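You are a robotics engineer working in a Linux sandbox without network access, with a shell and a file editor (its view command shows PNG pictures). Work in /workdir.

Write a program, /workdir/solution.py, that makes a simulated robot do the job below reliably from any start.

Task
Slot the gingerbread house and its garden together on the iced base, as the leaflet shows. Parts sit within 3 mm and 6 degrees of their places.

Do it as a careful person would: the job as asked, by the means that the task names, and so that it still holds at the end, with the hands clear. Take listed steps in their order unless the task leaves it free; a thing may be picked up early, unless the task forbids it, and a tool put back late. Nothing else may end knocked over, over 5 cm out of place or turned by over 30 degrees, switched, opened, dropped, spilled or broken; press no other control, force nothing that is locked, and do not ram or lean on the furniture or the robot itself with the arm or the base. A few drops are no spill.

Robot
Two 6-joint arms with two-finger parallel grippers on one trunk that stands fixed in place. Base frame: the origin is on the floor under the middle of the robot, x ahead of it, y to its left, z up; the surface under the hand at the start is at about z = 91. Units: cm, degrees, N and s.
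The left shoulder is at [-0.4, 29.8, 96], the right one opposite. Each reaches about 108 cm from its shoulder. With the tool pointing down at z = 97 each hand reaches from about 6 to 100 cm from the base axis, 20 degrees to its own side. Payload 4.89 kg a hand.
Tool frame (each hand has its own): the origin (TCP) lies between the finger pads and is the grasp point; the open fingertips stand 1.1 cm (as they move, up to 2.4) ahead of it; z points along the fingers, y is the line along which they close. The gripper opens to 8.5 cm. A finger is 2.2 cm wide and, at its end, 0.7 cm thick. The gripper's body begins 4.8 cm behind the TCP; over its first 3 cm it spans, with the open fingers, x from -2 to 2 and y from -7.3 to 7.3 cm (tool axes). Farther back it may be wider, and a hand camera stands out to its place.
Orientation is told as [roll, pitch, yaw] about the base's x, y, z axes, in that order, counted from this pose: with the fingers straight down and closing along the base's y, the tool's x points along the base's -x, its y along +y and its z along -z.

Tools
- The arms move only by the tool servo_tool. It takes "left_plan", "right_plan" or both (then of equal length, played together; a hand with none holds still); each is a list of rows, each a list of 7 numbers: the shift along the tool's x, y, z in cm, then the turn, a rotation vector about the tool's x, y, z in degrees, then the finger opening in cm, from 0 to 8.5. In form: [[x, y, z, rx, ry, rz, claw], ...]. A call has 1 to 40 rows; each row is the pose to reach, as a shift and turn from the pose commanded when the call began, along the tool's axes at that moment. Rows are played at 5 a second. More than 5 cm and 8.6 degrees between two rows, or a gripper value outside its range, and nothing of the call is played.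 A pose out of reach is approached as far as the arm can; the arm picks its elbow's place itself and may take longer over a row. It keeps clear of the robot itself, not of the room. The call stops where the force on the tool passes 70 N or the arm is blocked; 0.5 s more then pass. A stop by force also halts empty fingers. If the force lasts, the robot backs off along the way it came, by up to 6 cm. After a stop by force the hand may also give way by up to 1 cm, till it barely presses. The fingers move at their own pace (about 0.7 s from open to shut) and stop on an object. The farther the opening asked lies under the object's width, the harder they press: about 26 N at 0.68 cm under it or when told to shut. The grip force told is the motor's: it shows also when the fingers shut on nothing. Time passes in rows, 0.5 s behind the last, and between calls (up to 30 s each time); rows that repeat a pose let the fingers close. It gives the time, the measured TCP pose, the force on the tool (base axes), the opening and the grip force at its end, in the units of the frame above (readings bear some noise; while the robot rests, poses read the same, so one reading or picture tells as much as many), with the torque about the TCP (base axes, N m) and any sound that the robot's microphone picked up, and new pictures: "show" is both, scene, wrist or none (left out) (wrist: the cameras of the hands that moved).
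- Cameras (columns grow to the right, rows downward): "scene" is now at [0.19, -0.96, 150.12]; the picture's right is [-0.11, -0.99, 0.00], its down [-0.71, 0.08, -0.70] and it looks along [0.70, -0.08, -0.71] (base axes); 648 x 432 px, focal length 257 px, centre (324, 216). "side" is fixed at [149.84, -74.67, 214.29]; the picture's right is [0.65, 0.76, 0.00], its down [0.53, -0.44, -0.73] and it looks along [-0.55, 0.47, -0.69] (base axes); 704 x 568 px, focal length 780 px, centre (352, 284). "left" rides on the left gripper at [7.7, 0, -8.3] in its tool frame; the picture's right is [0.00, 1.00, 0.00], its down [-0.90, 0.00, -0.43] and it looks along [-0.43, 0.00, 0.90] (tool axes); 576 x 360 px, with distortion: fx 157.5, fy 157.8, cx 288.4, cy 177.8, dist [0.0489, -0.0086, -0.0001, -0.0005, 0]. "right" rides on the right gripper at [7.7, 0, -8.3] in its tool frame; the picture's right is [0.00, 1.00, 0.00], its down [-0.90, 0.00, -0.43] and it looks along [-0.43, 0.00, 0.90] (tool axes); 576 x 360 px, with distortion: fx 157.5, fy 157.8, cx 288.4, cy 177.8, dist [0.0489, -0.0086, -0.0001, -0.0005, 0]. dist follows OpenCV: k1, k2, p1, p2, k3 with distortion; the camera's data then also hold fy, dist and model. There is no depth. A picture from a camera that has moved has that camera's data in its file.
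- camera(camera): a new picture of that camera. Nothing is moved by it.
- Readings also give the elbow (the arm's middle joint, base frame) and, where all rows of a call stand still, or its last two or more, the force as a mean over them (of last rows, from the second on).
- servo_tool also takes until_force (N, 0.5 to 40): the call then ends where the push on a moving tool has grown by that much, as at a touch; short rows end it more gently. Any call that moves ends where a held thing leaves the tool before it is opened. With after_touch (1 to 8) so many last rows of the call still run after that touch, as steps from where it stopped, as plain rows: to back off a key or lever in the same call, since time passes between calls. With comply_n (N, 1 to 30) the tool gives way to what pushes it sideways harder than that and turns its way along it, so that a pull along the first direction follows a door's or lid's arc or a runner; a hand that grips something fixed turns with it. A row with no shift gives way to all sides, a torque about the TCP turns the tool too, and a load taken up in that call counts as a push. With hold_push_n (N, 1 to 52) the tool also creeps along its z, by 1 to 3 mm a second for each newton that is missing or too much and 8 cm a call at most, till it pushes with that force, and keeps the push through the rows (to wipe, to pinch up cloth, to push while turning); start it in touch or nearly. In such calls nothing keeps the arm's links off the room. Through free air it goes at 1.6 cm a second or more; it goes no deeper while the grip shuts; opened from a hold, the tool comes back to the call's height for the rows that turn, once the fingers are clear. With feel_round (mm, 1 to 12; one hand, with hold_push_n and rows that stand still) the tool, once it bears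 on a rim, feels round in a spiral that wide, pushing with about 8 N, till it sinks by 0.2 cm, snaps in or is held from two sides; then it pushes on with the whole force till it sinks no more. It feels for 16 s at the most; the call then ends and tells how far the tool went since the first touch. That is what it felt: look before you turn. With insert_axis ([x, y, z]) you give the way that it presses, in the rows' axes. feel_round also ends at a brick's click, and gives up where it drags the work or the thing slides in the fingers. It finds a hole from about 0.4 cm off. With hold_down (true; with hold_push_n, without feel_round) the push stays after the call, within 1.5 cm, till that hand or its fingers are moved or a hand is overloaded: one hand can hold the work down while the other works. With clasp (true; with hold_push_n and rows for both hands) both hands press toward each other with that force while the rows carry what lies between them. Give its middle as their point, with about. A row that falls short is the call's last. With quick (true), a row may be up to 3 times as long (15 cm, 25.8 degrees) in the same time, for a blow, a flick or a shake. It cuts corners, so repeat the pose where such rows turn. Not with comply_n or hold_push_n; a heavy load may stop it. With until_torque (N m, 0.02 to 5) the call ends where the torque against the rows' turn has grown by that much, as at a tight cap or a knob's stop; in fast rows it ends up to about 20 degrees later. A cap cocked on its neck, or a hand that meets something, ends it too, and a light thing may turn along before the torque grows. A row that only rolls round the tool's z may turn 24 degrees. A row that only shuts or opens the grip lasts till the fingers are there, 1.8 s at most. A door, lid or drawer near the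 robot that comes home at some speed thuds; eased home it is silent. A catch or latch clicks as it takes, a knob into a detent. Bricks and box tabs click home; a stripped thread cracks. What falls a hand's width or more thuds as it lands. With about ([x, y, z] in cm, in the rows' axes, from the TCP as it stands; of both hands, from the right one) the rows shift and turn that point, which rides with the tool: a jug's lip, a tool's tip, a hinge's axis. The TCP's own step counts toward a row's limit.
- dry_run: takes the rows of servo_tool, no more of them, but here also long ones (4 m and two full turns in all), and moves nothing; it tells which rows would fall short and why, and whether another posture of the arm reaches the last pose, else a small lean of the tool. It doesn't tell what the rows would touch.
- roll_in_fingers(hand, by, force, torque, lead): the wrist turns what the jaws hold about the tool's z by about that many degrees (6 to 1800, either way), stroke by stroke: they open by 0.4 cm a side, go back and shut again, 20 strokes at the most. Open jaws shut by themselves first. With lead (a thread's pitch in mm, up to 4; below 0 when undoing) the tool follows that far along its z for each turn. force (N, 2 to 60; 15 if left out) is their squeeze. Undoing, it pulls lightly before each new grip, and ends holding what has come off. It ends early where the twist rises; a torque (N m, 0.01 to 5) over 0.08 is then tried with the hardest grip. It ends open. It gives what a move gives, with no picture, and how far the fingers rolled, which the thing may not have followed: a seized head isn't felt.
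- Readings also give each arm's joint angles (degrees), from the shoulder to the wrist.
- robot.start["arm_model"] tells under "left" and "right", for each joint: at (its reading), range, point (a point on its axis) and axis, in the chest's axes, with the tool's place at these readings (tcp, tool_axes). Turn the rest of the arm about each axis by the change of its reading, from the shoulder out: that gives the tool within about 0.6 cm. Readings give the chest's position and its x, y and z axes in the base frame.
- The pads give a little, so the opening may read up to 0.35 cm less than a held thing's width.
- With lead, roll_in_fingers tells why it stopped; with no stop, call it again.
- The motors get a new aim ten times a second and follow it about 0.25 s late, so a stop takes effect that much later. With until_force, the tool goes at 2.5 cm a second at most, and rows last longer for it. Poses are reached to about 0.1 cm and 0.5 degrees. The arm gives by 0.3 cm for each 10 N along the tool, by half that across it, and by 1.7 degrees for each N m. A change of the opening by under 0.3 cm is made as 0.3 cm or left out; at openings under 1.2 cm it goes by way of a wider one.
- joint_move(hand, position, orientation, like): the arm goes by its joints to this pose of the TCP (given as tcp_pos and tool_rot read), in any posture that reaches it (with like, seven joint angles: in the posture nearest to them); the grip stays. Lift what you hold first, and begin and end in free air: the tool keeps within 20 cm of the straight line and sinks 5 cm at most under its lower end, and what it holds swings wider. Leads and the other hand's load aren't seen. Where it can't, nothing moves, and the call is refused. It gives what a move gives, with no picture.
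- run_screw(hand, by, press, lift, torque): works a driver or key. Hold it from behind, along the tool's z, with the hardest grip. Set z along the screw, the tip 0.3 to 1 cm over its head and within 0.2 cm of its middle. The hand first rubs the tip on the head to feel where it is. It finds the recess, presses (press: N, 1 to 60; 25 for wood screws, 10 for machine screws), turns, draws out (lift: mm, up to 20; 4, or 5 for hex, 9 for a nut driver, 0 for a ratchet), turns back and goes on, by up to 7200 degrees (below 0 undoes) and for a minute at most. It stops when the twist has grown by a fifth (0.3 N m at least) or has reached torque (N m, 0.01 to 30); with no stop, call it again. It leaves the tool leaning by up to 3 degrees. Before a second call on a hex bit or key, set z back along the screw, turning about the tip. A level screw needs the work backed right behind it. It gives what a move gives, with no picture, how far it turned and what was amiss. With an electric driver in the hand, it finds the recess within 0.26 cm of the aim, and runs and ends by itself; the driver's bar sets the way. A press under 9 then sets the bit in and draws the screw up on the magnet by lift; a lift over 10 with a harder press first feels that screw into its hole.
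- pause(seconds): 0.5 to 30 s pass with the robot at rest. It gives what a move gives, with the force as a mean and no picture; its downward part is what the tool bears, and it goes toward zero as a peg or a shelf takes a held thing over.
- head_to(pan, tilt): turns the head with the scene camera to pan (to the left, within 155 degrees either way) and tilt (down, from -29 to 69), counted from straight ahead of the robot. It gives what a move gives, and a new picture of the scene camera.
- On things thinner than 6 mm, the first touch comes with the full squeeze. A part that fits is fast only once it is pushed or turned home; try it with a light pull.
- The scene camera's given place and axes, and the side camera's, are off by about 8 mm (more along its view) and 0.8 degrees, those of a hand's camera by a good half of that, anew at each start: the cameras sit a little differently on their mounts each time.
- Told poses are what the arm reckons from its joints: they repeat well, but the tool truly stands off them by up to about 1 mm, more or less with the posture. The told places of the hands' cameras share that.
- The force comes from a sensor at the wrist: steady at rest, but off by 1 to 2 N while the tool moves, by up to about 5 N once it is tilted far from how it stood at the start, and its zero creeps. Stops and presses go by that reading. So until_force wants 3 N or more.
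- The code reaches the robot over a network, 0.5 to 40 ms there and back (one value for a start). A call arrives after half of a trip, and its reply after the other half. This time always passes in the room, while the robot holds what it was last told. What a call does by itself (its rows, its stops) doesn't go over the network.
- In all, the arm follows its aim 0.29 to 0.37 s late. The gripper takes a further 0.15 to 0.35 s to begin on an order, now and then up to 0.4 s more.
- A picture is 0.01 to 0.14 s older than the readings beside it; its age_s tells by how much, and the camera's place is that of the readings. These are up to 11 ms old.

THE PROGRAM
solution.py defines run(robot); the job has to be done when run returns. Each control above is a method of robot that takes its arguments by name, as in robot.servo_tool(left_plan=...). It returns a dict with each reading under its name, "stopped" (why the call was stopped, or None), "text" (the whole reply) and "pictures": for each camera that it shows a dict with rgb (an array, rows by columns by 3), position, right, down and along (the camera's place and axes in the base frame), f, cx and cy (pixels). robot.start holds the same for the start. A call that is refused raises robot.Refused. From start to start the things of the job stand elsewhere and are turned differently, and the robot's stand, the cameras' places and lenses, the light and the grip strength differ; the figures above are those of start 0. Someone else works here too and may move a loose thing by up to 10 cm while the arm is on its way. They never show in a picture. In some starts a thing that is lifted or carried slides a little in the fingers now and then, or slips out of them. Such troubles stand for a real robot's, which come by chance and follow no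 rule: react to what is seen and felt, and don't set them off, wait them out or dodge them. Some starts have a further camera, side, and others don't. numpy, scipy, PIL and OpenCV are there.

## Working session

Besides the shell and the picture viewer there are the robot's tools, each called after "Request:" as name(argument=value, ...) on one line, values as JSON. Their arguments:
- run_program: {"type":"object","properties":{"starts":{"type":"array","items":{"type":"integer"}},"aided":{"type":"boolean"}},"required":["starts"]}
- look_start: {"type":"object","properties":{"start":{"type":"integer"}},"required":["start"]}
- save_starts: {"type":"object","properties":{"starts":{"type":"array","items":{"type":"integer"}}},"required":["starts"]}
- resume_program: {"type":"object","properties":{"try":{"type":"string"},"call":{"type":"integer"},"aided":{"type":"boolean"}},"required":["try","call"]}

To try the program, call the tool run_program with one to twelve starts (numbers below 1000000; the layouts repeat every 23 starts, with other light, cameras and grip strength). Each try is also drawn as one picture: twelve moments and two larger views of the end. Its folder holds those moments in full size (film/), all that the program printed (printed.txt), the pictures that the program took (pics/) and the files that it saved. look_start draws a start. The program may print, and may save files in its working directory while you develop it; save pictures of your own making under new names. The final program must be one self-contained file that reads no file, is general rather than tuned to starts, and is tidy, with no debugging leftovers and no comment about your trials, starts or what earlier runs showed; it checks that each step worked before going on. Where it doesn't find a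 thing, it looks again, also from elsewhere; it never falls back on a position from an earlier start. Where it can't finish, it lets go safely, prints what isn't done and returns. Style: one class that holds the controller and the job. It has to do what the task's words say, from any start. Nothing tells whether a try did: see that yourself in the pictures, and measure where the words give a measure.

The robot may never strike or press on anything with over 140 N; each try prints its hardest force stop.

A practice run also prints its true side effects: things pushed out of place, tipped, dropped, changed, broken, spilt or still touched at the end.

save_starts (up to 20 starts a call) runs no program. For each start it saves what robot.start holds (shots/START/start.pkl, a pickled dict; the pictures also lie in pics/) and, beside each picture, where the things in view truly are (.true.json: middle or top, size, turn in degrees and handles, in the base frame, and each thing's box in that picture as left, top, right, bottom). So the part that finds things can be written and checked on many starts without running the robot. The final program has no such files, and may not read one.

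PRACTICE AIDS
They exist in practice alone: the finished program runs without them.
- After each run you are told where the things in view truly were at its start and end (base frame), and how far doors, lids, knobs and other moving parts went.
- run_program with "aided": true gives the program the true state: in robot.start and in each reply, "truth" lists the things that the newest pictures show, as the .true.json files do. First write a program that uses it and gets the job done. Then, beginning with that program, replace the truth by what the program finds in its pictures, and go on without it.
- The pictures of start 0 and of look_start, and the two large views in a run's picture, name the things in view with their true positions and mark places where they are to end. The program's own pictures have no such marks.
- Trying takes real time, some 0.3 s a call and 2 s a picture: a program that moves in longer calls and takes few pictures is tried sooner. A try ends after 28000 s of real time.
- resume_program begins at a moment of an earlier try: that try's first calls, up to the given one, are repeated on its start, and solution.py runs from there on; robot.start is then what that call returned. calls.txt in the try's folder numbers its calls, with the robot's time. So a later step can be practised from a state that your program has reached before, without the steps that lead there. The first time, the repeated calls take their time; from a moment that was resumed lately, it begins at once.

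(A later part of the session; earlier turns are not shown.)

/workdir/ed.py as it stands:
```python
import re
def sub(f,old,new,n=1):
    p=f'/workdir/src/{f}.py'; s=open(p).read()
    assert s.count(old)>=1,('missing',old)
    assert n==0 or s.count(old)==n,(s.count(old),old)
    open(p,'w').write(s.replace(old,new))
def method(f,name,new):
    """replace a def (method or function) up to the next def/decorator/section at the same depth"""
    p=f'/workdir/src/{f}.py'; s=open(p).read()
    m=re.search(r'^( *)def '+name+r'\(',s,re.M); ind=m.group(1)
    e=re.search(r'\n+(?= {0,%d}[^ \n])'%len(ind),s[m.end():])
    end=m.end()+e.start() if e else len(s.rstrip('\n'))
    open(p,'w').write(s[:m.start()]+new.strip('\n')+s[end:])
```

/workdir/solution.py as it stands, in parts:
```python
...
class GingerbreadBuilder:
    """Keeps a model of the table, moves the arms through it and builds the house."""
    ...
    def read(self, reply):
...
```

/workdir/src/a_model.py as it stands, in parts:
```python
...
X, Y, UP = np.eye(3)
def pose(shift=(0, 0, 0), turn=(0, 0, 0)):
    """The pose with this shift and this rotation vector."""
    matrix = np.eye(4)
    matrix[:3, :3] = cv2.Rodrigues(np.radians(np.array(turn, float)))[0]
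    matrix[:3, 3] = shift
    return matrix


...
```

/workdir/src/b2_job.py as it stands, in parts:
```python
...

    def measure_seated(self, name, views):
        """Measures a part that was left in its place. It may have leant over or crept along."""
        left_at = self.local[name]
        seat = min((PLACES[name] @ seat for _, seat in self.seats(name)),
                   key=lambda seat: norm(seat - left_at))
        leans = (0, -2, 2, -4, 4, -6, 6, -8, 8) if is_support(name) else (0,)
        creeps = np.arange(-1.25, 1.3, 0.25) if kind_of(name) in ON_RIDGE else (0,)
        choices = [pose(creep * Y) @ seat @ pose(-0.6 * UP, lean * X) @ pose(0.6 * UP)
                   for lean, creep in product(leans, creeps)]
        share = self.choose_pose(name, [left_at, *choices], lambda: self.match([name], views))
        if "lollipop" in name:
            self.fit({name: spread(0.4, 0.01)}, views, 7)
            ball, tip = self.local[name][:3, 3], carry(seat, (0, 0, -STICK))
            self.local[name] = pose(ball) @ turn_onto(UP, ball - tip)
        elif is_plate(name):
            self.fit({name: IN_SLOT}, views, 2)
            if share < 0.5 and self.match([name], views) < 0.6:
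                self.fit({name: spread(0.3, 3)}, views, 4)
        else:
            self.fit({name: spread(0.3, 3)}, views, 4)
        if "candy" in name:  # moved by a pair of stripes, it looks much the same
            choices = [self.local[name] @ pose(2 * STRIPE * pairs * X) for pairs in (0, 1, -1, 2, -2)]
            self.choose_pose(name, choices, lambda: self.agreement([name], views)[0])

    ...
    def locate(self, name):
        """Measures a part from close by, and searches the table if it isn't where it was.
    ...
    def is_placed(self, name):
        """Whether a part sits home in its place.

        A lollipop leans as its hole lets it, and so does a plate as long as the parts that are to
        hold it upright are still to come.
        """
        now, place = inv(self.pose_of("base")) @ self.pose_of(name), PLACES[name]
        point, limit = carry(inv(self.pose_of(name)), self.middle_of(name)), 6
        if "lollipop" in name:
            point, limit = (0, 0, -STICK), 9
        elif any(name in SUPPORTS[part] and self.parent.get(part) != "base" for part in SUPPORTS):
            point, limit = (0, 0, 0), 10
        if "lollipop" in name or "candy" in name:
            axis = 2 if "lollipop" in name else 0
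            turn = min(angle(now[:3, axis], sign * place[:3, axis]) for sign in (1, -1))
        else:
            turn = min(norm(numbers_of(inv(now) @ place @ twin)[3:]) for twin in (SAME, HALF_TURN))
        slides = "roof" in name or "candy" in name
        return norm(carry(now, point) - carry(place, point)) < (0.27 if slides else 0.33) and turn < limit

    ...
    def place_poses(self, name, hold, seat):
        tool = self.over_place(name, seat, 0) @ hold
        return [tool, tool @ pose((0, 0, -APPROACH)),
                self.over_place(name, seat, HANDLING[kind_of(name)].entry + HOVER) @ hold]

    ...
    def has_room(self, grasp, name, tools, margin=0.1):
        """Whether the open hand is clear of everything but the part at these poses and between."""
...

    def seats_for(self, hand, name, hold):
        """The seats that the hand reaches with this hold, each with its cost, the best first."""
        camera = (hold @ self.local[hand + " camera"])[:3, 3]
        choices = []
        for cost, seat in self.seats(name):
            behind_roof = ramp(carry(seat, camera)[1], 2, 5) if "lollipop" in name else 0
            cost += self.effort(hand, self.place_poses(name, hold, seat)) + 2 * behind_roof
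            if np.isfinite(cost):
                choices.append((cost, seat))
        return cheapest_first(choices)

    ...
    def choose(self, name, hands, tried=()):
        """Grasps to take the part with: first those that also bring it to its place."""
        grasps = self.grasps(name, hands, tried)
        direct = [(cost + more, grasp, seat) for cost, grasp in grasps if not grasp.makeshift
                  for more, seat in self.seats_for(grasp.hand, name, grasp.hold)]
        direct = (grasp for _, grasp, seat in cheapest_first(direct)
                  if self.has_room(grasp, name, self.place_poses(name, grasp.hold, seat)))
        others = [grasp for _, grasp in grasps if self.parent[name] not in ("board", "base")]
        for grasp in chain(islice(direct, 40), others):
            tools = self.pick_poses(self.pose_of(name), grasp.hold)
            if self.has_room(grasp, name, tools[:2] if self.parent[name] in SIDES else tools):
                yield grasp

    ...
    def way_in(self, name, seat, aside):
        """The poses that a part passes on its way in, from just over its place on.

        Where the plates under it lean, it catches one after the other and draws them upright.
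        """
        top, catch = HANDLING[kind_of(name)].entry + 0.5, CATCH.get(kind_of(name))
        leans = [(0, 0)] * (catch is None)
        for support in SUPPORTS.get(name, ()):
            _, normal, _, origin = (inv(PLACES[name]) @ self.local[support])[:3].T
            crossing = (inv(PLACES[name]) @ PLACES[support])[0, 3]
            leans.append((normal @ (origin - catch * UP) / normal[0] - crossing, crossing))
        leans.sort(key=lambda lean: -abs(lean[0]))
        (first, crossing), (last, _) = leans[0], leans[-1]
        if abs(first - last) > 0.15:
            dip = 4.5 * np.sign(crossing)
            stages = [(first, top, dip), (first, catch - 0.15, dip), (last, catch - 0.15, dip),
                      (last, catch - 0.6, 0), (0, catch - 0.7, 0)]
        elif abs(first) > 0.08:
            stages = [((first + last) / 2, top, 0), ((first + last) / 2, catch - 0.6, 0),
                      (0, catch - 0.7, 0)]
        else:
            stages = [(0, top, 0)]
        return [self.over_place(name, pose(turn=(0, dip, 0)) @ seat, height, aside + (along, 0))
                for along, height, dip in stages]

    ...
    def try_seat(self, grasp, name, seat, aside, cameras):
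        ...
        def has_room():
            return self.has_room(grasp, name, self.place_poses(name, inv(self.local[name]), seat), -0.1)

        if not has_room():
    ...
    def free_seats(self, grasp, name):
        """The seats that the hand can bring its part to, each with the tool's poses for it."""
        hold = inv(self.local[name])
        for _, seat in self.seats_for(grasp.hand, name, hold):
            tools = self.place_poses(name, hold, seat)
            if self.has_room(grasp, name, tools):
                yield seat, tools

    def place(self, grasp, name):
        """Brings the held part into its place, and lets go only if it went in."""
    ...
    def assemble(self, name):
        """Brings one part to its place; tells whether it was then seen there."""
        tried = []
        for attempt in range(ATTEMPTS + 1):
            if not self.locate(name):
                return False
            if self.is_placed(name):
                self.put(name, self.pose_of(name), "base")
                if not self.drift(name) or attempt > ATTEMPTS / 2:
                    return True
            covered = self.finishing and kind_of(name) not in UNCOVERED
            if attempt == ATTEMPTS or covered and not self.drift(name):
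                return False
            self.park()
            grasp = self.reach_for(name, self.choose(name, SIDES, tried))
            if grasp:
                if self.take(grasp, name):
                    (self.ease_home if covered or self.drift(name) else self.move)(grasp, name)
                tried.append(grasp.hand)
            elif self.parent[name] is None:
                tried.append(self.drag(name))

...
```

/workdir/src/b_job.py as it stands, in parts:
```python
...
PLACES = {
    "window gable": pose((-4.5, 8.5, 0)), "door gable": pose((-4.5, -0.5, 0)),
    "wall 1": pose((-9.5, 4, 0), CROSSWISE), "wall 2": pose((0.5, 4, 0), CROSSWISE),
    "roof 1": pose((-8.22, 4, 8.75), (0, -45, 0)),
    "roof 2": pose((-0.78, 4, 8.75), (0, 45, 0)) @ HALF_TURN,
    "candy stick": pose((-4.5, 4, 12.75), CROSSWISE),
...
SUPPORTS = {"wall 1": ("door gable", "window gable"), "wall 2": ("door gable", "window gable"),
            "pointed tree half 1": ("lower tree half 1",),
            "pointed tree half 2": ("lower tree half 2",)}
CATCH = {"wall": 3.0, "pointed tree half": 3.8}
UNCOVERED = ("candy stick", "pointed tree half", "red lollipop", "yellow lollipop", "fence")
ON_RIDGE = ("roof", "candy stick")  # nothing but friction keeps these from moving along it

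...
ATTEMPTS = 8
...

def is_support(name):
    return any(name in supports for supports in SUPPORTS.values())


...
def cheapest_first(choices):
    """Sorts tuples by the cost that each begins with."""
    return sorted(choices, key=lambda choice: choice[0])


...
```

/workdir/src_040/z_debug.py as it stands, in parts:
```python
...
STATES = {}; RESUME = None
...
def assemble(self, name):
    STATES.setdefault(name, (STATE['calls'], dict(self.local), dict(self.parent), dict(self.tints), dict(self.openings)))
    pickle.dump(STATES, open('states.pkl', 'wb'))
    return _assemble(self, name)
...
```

```bash
cd /workdir && cp -r src src_042 && grep -n "is_support\|has_room(" src/*.py | cut -c1-140 && cat > e20.py <<'E'
from ed import *
sub('b_job','''def is_support(name):
    return any(name in supports for supports in SUPPORTS.values())
''','''def holders_of(name):
    """The parts that slot onto a plate and hold it upright."""
    return [part for part in SUPPORTS if name in SUPPORTS[part]]
''')
sub('b_job','''CATCH = {"wall": 3.0, "pointed tree half": 3.8}
''','''CATCH = {"wall": 3.0, "pointed tree half": 3.8}
PIVOT, MOST_LEAN = -0.45, 26  # a plate that stands alone tips in its slot: about what height, and how far
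''')
sub('b2_job','''        leans = (0, -2, 2, -4, 4, -6, 6, -8, 8) if is_support(name) else (0,)
''','''        most = MOST_LEAN if self.stands_alone(name) else 4 if holders_of(name) else 0
        leans = sorted(range(-most, most + 1, 2), key=abs)
''')
sub('b2_job','''        choices = [pose(creep * Y) @ seat @ pose(-0.6 * UP, lean * X) @ pose(0.6 * UP)
''','''        choices = [pose(creep * Y) @ seat @ pose((PIVOT + 0.01 * abs(lean)) * UP, lean * X) @ pose(-PIVOT * UP)
''')
sub('b2_job','''    def measure_seated(self, name, views):
''','''    def stands_alone(self, name):
        """Whether a plate is still without the parts that are to hold it upright."""
        return bool(holders_of(name)) and all(self.parent.get(part) != "base" for part in holders_of(name))

    def measure_seated(self, name, views):
''')
sub('b2_job','''        """Whether a part sits home in its place.

        A lollipop leans as its hole lets it, and so does a plate as long as the parts that are to
        hold it upright are still to come.
        """
''','''        """Whether a part sits home in its place.

        A lollipop leans as its hole lets it, and so does a plate that still stands alone.
        """
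''')
sub('b2_job','''        elif any(name in SUPPORTS[part] and self.parent.get(part) != "base" for part in SUPPORTS):
            point, limit = (0, 0, 0), 10
''','''        elif self.stands_alone(name):
            point, limit = PIVOT * UP, MOST_LEAN + 1
''')
sub('b2_job','''    def seats_for(self, hand, name, hold):
''','''    def has_way_in(self, grasp, name, hold, seat, margin=0.1):
        """Whether the hand has room to bring a part home, first past leaning plates, then upright ones."""
        leaning = {support: self.local[support] for support in SUPPORTS.get(name, ())}
        catching = [stage @ hold for stage in self.way_in(name, seat, np.zeros(2))[:2]]
        room = not leaning or self.has_room(grasp, name, catching, margin)
        self.local.update({support: PLACES[support] for support in leaning})
        room = room and self.has_room(grasp, name, self.place_poses(name, hold, seat), margin)
        self.local.update(leaning)
        return room

    def seats_for(self, hand, name, hold):
''')
sub('b2_job','''        direct = (grasp for _, grasp, seat in cheapest_first(direct)
                  if self.has_room(grasp, name, self.place_poses(name, grasp.hold, seat)))
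''','''        direct = (grasp for _, grasp, seat in cheapest_first(direct)
                  if self.has_way_in(grasp, name, grasp.hold, seat))
''')
sub('b2_job','''            return self.has_room(grasp, name, self.place_poses(name, inv(self.local[name]), seat), -0.1)
''','''            return self.has_way_in(grasp, name, inv(self.local[name]), seat, -0.1)
''')
sub('b2_job','''            tools = self.place_poses(name, hold, seat)
            if self.has_room(grasp, name, tools):
                yield seat, tools
''','''            if self.has_way_in(grasp, name, hold, seat):
                yield seat, self.place_poses(name, hold, seat)
''')
sub('b2_job','''            leans.append((normal @ (origin - catch * UP) / normal[0] - crossing, crossing))
''','''            leans.append((normal @ (origin - (catch - 0.25) * UP) / normal[0] - crossing, crossing))
''')
sub('b2_job','''        for attempt in range(ATTEMPTS + 1):
            if not self.locate(name):
                return False
''','''        for attempt in range(ATTEMPTS + 1):
            shaken = [support for support in SUPPORTS.get(name, ()) if attempt and self.stands_alone(support)]
            if not (all(self.assemble(support) for support in shaken) and self.locate(name)):
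                return False
''')
E
python3 e20.py; sed -n 60,130p src/z_debug.py
```

```text
src/b2_job.py:98:        leans = (0, -2, 2, -4, 4, -6, 6, -8, 8) if is_support(name) else (0,)
src/b2_job.py:278:    def has_room(self, grasp, name, tools, margin=0.1):
src/b2_job.py:310:            if np.isfinite(cost) and self.has_room(grasp, name, tools[:1]):
src/b2_job.py:320:                  if self.has_room(grasp, name, self.place_poses(name, grasp.hold, seat)))
src/b2_job.py:324:            if self.has_room(grasp, name, tools[:2] if self.parent[name] in SIDES else tools):
src/b2_job.py:361:                if self.has_room(Grasp(hand, SAME, 0, 0, True), name, tools))
src/b2_job.py:676:        def has_room():
src/b2_job.py:677:            return self.has_room(grasp, name, self.place_poses(name, inv(self.local[name]), seat), -0.1)
src/b2_job.py:679:        if not has_room():
src/b2_job.py:683:        if not (self.measure_held(grasp, name, views, 4) and has_room()):
src/b2_job.py:708:            if self.has_room(grasp, name, tools):
src/b2_job.py:743:            if self.has_room(grasp, name, tools) and self.carry_to(grasp, tools[2]):
src/b_job.py:110:def is_support(name):
traced('reach_for', lambda s, r, n, g: None if r else 'NO GRASP')
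traced('measure_held', lambda s, r, g, n, v, reach: '%s slip %s %s' % (r, numbers_of(s.local[n] @ HOLD[n]), shares(s, [n], v)))
traced('align', lambda s, r, h, n, w: 'foot %s turn %s F %s' % (carry(inv(w) @ s.pose_of(n), (0, 0, HANDLING[kind_of(n)].foot)) - (0, 0, HANDLING[kind_of(n)].foot), numbers_of(inv(w) @ s.pose_of(n))[3:], s.forces[h]))
traced('lower', lambda s, r, g, n, *a: 'height %.2f F %s grip %.1f' % (r, s.forces[g.hand], s.grips[g.hand]))
traced('set_fingers', lambda s, r, h, o: 'ask %.2f gap %.2f grip %.1f' % (o, s.gaps[h], s.grips[h]) if o not in (2, 1.8, 2.4, 3.6, 2.8, 6.4, 7, 7.6) else None)
traced('let_go', lambda s, r, h, n, *a: where(s, n))
traced('travel', lambda s, r, h, g: None if r else 'FAILED to %s' % g[:3, 3])
traced('look', lambda s, r, h, p, *a, **k: None if r else 'NONE at %s' % np.array(p))
traced('place', lambda s, r, g, n: '%s lean %.0f joints %s' % (s.parent[n] == 'base', angle(s.tools[g.hand][:3, 2], -UP), s.joints[g.hand].round()))
traced('set_down', lambda s, r, h, n, o: where(s, n))
traced('way_in', lambda s, r, n, seat, aside: '%d stages aside %s %s' % (len(r), aside, [where(s, x) for x in SUPPORTS[n]]) if n in SUPPORTS else None)
traced('assemble', lambda s, r, n: '==== %s' % r)
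traced('inspect', lambda s, r: '%s' % r)
STATES = {}; RESUME = None
_assemble = GingerbreadBuilder.assemble
def assemble(self, name):
    STATES.setdefault(name, (STATE['calls'], dict(self.local), dict(self.parent), dict(self.tints), dict(self.openings)))
    pickle.dump(STATES, open('states.pkl', 'wb'))
    return _assemble(self, name)
GingerbreadBuilder.assemble = assemble
def resumed(robot):
    name, (calls, local, parent, tints, openings) = pickle.loads(RESUME)
    r = robot.servo_tool(left_plan=[[0] * 6 + [openings['left']]], right_plan=[[0] * 6 + [openings['right']]], show='wrist')
    spy = Spy(robot); spy.start = r; STATE['calls'] = calls + 1
    b = GingerbreadBuilder(spy); b.local, b.parent, b.tints, b.openings = local, parent, tints, openings
    b.survey = lambda: True; todo = list(PLACES)[list(PLACES).index(name):]; inner = b.assemble
    b.assemble = lambda n: inner(n) if n in todo or len(STATES) >= len(todo) else True
    return b
for _n in ('survey', 'assemble', 'inspect'):
    def _wrap(inner):
        def outer(self, *a):
            try: return inner(self, *a)
            except Exception: log('EXCEPTION', traceback.format_exc()); raise
        return outer
    setattr(GingerbreadBuilder, _n, _wrap(getattr(GingerbreadBuilder, _n)))
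def run(robot):
    b = resumed(robot) if RESUME else GingerbreadBuilder(Spy(robot))
    try: b.build()
    except Exception: log(traceback.format_exc()); print(traceback.format_exc()[-600:])
    pickle.dump(dict(snaps=SNAPS, start=b.robot.start), open('snaps.pkl', 'wb'))
    print('cpu %.0f' % time.process_time())
```

```bash
cd /workdir && python3 - <<'E'
s=open('src/z_debug.py').read()
s=s.replace("if n in SUPPORTS else None)\ntraced('assemble'","if n in SUPPORTS and not any(f.name == 'has_way_in' for f in traceback.extract_stack(limit=6)) else None)\ntraced('assemble'")
s=s.replace("if n in todo or len(STATES) >= len(todo) else True","if n in todo or STATES else True")
open('src/z_debug.py','w').write(s)
E
./mkr 042_start80 "wall 1"; cat >> solution.py <<'E'
for _n in list(PLACES)[5:]: PLACES.pop(_n)
GingerbreadBuilder.inspect = lambda s: []
E
python3 -c "import ast;ast.parse(open('solution.py').read())"
```

```text
call 382
```

Request:
resume_program(try="042_start80", call=382)

```text
start 80: the program ran to its end; ended at 1759 s after 130 calls; force stops 0; side effects: none; picture: runs/043_start80/film.png
truly, at the start (base frame, cm): iced base middle [49.9, 1.4, 93.4], turned 69.0 degrees; window gable middle [81.4, 29.5, 99.1], turned -91.0 degrees; door gable middle [76.9, 29.6, 99.1], turned -91.0 degrees; gingerbread wall middle [72.4, 29.7, 95.5], turned -91.0 degrees; gingerbread roof middle [49.0, 33.4, 93.3], turned 54.0 degrees; gingerbread wall middle [67.9, 29.8, 95.5], turned -91.0 degrees; gingerbread roof middle [50.0, -26.5, 93.5], turned 30.0 degrees; candy stick middle [63.2, -25.1, 93.6], turned -1.0 degrees; lower tree half middle [76.7, -20.4, 96.9], turned -91.0 degrees; lower tree half middle [76.5, -30.4, 96.9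], turned -91.0 degrees; pointed tree half middle [80.9, -20.5, 97.4], turned -91.0 degrees; pointed tree half middle [80.7, -30.5, 97.4], turned -91.0 degrees; gingerbread fence middle [72.5, -20.3, 94.8], turned -91.0 degrees; gingerbread fence middle [72.3, -30.3, 94.8], turned -91.0 degrees; red lollipop middle [84.8, -14.6, 94.2], turned -61.0 degrees; yellow lollipop middle [68.8, -38.5, 94.2], turned 1.0 degrees
truly, at the end (base frame, cm): iced base middle [49.8, 1.5, 93.4], turned 69.0 degrees; window gable middle [39.7, 0.4, 99.3], turned 69.0 degrees; door gable middle [47.7, -2.7, 99.9], turned 69.0 degrees; gingerbread wall middle [45.9, 3.4, 97.3], turned 159.0 degrees; gingerbread roof middle [48.9, 33.4, 93.3], turned 54.0 degrees; gingerbread wall middle [42.4, -5.9, 97.0], turned 159.0 degrees; gingerbread roof middle [42.1, -5.4, 103.4], turned 74.0 degrees; candy stick middle [63.2, -25.1, 93.6], turned -1.0 degrees; lower tree half middle [76.7, -20.4, 96.9], turned -91.0 degrees; lower tree half middle [76.5, -30.4, 96.9], turned -91.0 degrees; pointed tree half middle [80.9, -20.5, 97.4], turned -91.0 degrees; pointed tree half middle [80.7, -30.5, 97.4], turned -91.0 degrees; gingerbread fence middle [72.5, -20.3, 94.8], turned -91.0 degrees; gingerbread fence middle [72.3, -30.3, 94.8], turned -91.0 degrees; red lollipop middle [84.8, -14.6, 94.2], turned -61.0 degrees; yellow lollipop middle [68.8, -38.5, 94.2], turned 1.0 degrees
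The house and its garden are complete.
cpu 47
```

```bash
cd /workdir && cat runs/043_start80/log.txt | sed 's/  */ /g; s/\[ /[/g' | grep -v recognise_base | cut -c1-190
```

```text
390 1316.0 recognise#0 wall 1 True off rack [0.01 0.05 -0.04 -0.11 0.13 -0.03] [0.93, 0.92, 0.86] 
395 1337.1 set_fingers left ask 0.60 gap 0.76 grip 5.9 
395 1337.1 take wall 1 left True gap 0.76 grip 5.9 lean 0 joints [-1. 21. 89. 109. 90. 88.] F [-1.17 0.66 0.23] 
402 1363.4 measure_held#2 wall 1 True slip [-0.04 -0. -0.07 -0.1 0.5 -0.03] [0.89, 0.74, 0.86] (7s)
405 1374.8 measure_held#4 wall 1 True slip [-0.04 -0. -0.06 -0.06 0.45 -0.03] [0.85, 0.91] 
405 1374.8 way_in wall 1 5 stages aside [0. 0.] ['off place [0.05 -0.07 0. 0.56 0.14 1.05]', 'off place [0.03 0.07 0.06 -8.06 -0.04 -0.09]'] 
408 1382.7 align left wall 1 foot [-0.02 -0.01 0.01] turn [0.28 0.55 -0.19] F [0.67 -0.15 -1.15] 
414 1415.8 STOP stopped in row 38 (left hand): touch; the commanded pose now lies on the row's line, as far along as the tool got
415 1417.1 lower wall 1 height -0.06 F [-0.44 0.7 -0.38] grip 6.1 
419 1425.2 let_go wall 1 base off place [-0.03 -0.04 0.05 -0.07 0.24 -0. ] 
419 1425.2 place wall 1 True lean 5 joints [42. 12. 92. 108. 93. 21.] (12s)
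426 1453.4 recognise#6 wall 1 True off place [-0.04 -0.03 0.03 0.14 0.09 -0.01] [0.96, 0.9, 0.86] 
426 1453.4 assemble wall 1 ==== True (17s)
434 1482.2 recognise#7 wall 2 True off rack [0.03 0.04 -0.03 -0.13 0.04 -0.03] [0.86, 0.94, 0.94] 
439 1505.0 set_fingers left ask 0.60 gap 0.64 grip 28.8 
439 1505.0 take wall 2 left True gap 0.64 grip 28.8 lean 0 joints [-1. 26. 80. 107. 90. 88.] F [-0.49 0.29 0.05] 
446 1532.5 measure_held#9 wall 2 True slip [-0.09 -0.02 -0.11 -0.1 0.54 -0.02] [0.62, 0.63, 0.67] (5s)
449 1542.0 measure_held#11 wall 2 True slip [-0.09 -0.02 -0.03 -0.19 0.4 0.03] [0.63, 0.82] 
449 1542.0 way_in wall 2 5 stages aside [0. 0.] ['off place [0.04 -0.08 0.03 -4.84 0.73 1.43]', 'off place [0.03 0.03 0.1 0.13 0.32 0.68]'] 
451 1547.3 align left wall 2 foot [0.01 -0.02 -0.05] turn [-0.3 -0.05 0.13] F [-0.95 0.56 -0.48] 
458 1579.9 lower wall 2 height -0.03 F [-0.37 0.41 0.38] grip 28.5 
462 1588.0 let_go wall 2 base off place [0.03 -0. -0.01 -0.18 -0.24 -0.15] 
462 1588.0 place wall 2 True lean 5 joints [32. 6. 99. 109. 92. 11.] (9s)
469 1612.5 recognise#13 wall 2 True off place [0.03 0.09 -0.08 0.69 -0.27 -0.17] [0.93, 0.94, 1.0] 
469 1612.5 assemble wall 2 ==== True (13s)
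476 1636.8 scan#14 roof 1 0.83 mid [50.03 -26.45 93.4 ] yaw 36.0 tilt 0.0 
476 1636.8 tumble roof 1 0.93 0.75 mid [50.02 -26.47 93.48] yaw 29.7 tilt 0.4 
476 1636.8 recognise#15 roof 1 True mid [50.02 -26.47 93.48] yaw 29.7 tilt 0.4 [0.87, 0.86, 0.56] 
482 1663.6 set_fingers right ask 1.85 gap 2.09 grip 6.4 
482 1663.6 take roof 1 right True gap 2.09 grip 6.4 lean 1 joints [3. 1. 118. 118. 90. 9.] F [-0.93 1.41 -0.56] 
490 1694.3 measure_held#17 roof 1 True slip [0.05 -0.04 0. -0.42 -0.04 -0.1 ] [0.72, 0.89, 0.74] 
493 1702.2 measure_held#19 roof 1 True slip [0.06 -0.04 0.01 -0.38 -0.3 -0.01] [0.87, 0.78] 
498 1710.3 align right roof 1 foot [0.05 0.01 -0. ] turn [-0.04 0.33 0.07] F [-0.64 1.59 -1.71] 
499 1715.7 STOP stopped in row 24 (right hand): touch; the commanded pose now lies on the row's line, as far along as the tool got
500 1717.0 lower roof 1 height 0.02 F [-0.82 1.56 -1.34] grip 6.2 
504 1725.1 let_go roof 1 base off place [0.27 -0.16 0.07 -0.04 0.33 0.07] 
504 1725.1 place roof 1 True lean 46 joints [7. -23. 135. 141. 52. -18.] (6s)
511 1753.2 recognise#21 roof 1 True off place [0.03 -0.02 0.04 0.29 -0.05 0.06] [0.6, 0.52, 1.0] 
511 1753.2 assemble roof 1 ==== True (15s)
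```

```bash
cd /workdir && cat mks; ./mks 042_start80 44 "door gable" 178; cat >> solution.py <<'E'
for _n in list(PLACES)[4:]: PLACES.pop(_n)
GingerbreadBuilder.inspect = lambda s: [s.locate(n) for n in ('door gable', 'window gable')] and ['test only']
E
python3 -c "import ast;ast.parse(open('solution.py').read())"
```

```text
#!/usr/bin/env python3
# mks RUN snapindex "part" call : resume from the state after that snap
import sys,pickle,os,glob
os.system('/workdir/mk')
s=pickle.load(open(glob.glob(f'/workdir/runs/{sys.argv[1]}')[0]+'/snaps.pkl','rb'))['snaps'][int(sys.argv[2])]
S=(int(sys.argv[4]),*map(dict,s['after']),s['tints'],{h:round(float(g),1) for h,g in s['views'][-1].gaps.items()})
S[4].update({h:min(g,8.5) for h,g in S[4].items()})
open('/workdir/solution.py','a').write('RESUME = %r\n'%pickle.dumps((sys.argv[3],S))); print(S[4])
{'left': 2.0, 'right': 2.0}
```

Request:
resume_program(try="042_start80", call=178)

```text
start 80: the program ran to its end; ended at 991 s after 105 calls; force stops 0; side effects: none; picture: runs/044_start80/film.png
truly, at the start (base frame, cm): iced base middle [49.9, 1.4, 93.4], turned 69.0 degrees; window gable middle [81.4, 29.5, 99.1], turned -91.0 degrees; door gable middle [76.9, 29.6, 99.1], turned -91.0 degrees; gingerbread wall middle [72.4, 29.7, 95.5], turned -91.0 degrees; gingerbread roof middle [49.0, 33.4, 93.3], turned 54.0 degrees; gingerbread wall middle [67.9, 29.8, 95.5], turned -91.0 degrees; gingerbread roof middle [50.0, -26.5, 93.5], turned 30.0 degrees; candy stick middle [63.2, -25.1, 93.6], turned -1.0 degrees; lower tree half middle [76.7, -20.4, 96.9], turned -91.0 degrees; lower tree half middle [76.5, -30.4, 96.9], turned -91.0 degrees; pointed tree half middle [80.9, -20.5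, 97.4], turned -91.0 degrees; pointed tree half middle [80.7, -30.5, 97.4], turned -91.0 degrees; gingerbread fence middle [72.5, -20.3, 94.8], turned -91.0 degrees; gingerbread fence middle [72.3, -30.3, 94.8], turned -91.0 degrees; red lollipop middle [84.8, -14.6, 94.2], turned -61.0 degrees; yellow lollipop middle [68.8, -38.5, 94.2], turned 1.0 degrees
truly, at the end (base frame, cm): iced base middle [49.8, 1.4, 93.4], turned 69.0 degrees; window gable middle [39.8, 0.2, 99.3], turned 69.0 degrees; door gable middle [48.2, -3.0, 99.9], turned 70.0 degrees; gingerbread wall middle [46.0, 3.3, 97.3], turned 159.0 degrees; gingerbread roof middle [49.0, 33.4, 93.3], turned 54.0 degrees; gingerbread wall middle [42.4, -6.1, 97.0], turned 160.0 degrees; gingerbread roof middle [50.0, -26.5, 93.5], turned 30.0 degrees; candy stick middle [63.2, -25.1, 93.6], turned -1.0 degrees; lower tree half middle [76.7, -20.4, 96.9], turned -91.0 degrees; lower tree half middle [76.5, -30.4, 96.9], turned -91.0 degrees; pointed tree half middle [80.9, -20.5, 97.4], turned -91.0 degrees; pointed tree half middle [80.7, -30.5, 97.4], turned -91.0 degrees; gingerbread fence middle [72.5, -20.3, 94.8], turned -91.0 degrees; gingerbread fence middle [72.3, -30.3, 94.8], turned -91.0 degrees; red lollipop middle [84.8, -14.6, 94.2], turned -61.0 degrees; yellow lollipop middle [68.8, -38.5, 94.2], turned 1.0 degrees
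Not done: test only
cpu 38
```

```bash
cd /workdir && cat runs/044_start80/log.txt | sed 's/  */ /g; s/\[ /[/g' | grep -v recognise_base | cut -c1-170
```

```text
185 610.9 recognise#1 door gable True off place [-0.04 0.19 0.16 -17.04 -0.03 -0.05] [0.67, 0.84, 0.64] 
185 610.9 assemble door gable ==== True 
192 640.7 recognise#2 wall 1 True off rack [0.01 0.03 -0.03 -0.11 0.07 0.02] [0.88, 0.82, 0.81] 
197 661.7 set_fingers left ask 0.60 gap 0.76 grip 6.1 
197 661.7 take wall 1 left True gap 0.76 grip 6.1 lean 0 joints [-0. 21. 88. 109. 90. 88.] F [0.4 -0.28 -0.16] 
204 687.6 measure_held#4 wall 1 True slip [0.04 0. 0.05 -0.05 0.18 -0.02] [0.8, 0.51, 0.9] (6s)
207 698.0 measure_held#6 wall 1 True slip [0.02 -0. 0.09 -0.06 0.2 0.02] [0.76, 0.92] 
207 698.0 way_in wall 1 5 stages aside [0. 0.] ['off place [-0.02 0.18 0.16 -17.17 0.09 0.33]', 'off place [0.05 0. 0.06 -0.18 -0.02 -0.18]'] 
209 703.9 align left wall 1 foot [0.03 -0.01 -0.03] turn [0.51 -0.09 0.12] F [0.46 -0.56 -0.93] 
216 738.6 lower wall 1 height -0.04 F [-0.2 -0.26 0.17] grip 6.7 
220 746.7 let_go wall 1 base off place [0.09 0.03 -0.02 0.4 0.01 0.24] 
220 746.7 place wall 1 True lean 4 joints [42. 12. 92. 108. 92. 21.] (10s)
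227 773.9 recognise#8 wall 1 True off place [0.07 0.02 -0.03 0.33 -0.09 0.26] [0.29, 0.88, 0.95] 
227 773.9 assemble wall 1 ==== True (15s)
235 802.8 recognise#9 wall 2 True off rack [0.02 0.05 -0.04 -0.17 0.06 -0.03] [0.89, 0.95, 0.95] 
240 826.1 set_fingers left ask 0.60 gap 0.64 grip 27.9 
240 826.1 take wall 2 left True gap 0.64 grip 27.9 lean 0 joints [-0. 26. 80. 107. 90. 88.] F [-0.17 0.01 0. ] 
247 853.5 measure_held#11 wall 2 True slip [-0.09 -0.02 -0.05 -0.14 0.41 0.04] [0.51, 0.54, 0.73] (5s)
250 863.0 measure_held#13 wall 2 True slip [-0.09 -0.02 0.01 -0.1 0.17 -0.02] [0.66, 0.81] 
250 863.0 way_in wall 2 5 stages aside [0. 0.] ['off place [0.02 0.05 0.06 -4.13 0.34 1.1 ]', 'off place [0.02 0.05 0.07 0.02 0.19 -0.04]'] 
251 867.1 align left wall 2 foot [-0. 0.01 -0.05] turn [-0.04 -0.14 0.02] F [-0.29 0.65 -0.7 ] 
257 898.9 lower wall 2 height -0.04 F [-0.04 0.28 -0.53] grip 28.1 
261 907.0 let_go wall 2 base off place [0.03 -0.05 -0.04 -0.24 -0.24 0.13] 
261 907.0 place wall 2 True lean 4 joints [32. 5. 100. 109. 92. 11.] (9s)
268 931.5 recognise#15 wall 2 True off place [0.01 0.03 -0.09 0.23 -0.27 0.01] [0.95, 1.0, 0.95] 
268 931.5 assemble wall 2 ==== True (13s)
275 957.6 recognise#17 door gable True off place [0.01 0.06 0.06 -0.4 0.08 0.49] [0.57, 0.62, 0.66] 
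282 983.6 recognise#19 window gable True off place [0.01 0.05 0.06 0.01 0.14 -0.13] [0.71, 0.91, 0.85] 
```

```bash
cd /workdir && ./mk && python3 -c "import ast;ast.parse(open('solution.py').read())" && tail -2 solution.py | cut -c1-80
```

```text
    pickle.dump(dict(snaps=SNAPS, start=b.robot.start), open('snaps.pkl', 'wb'))
    print('cpu %.0f' % time.process_time())
```

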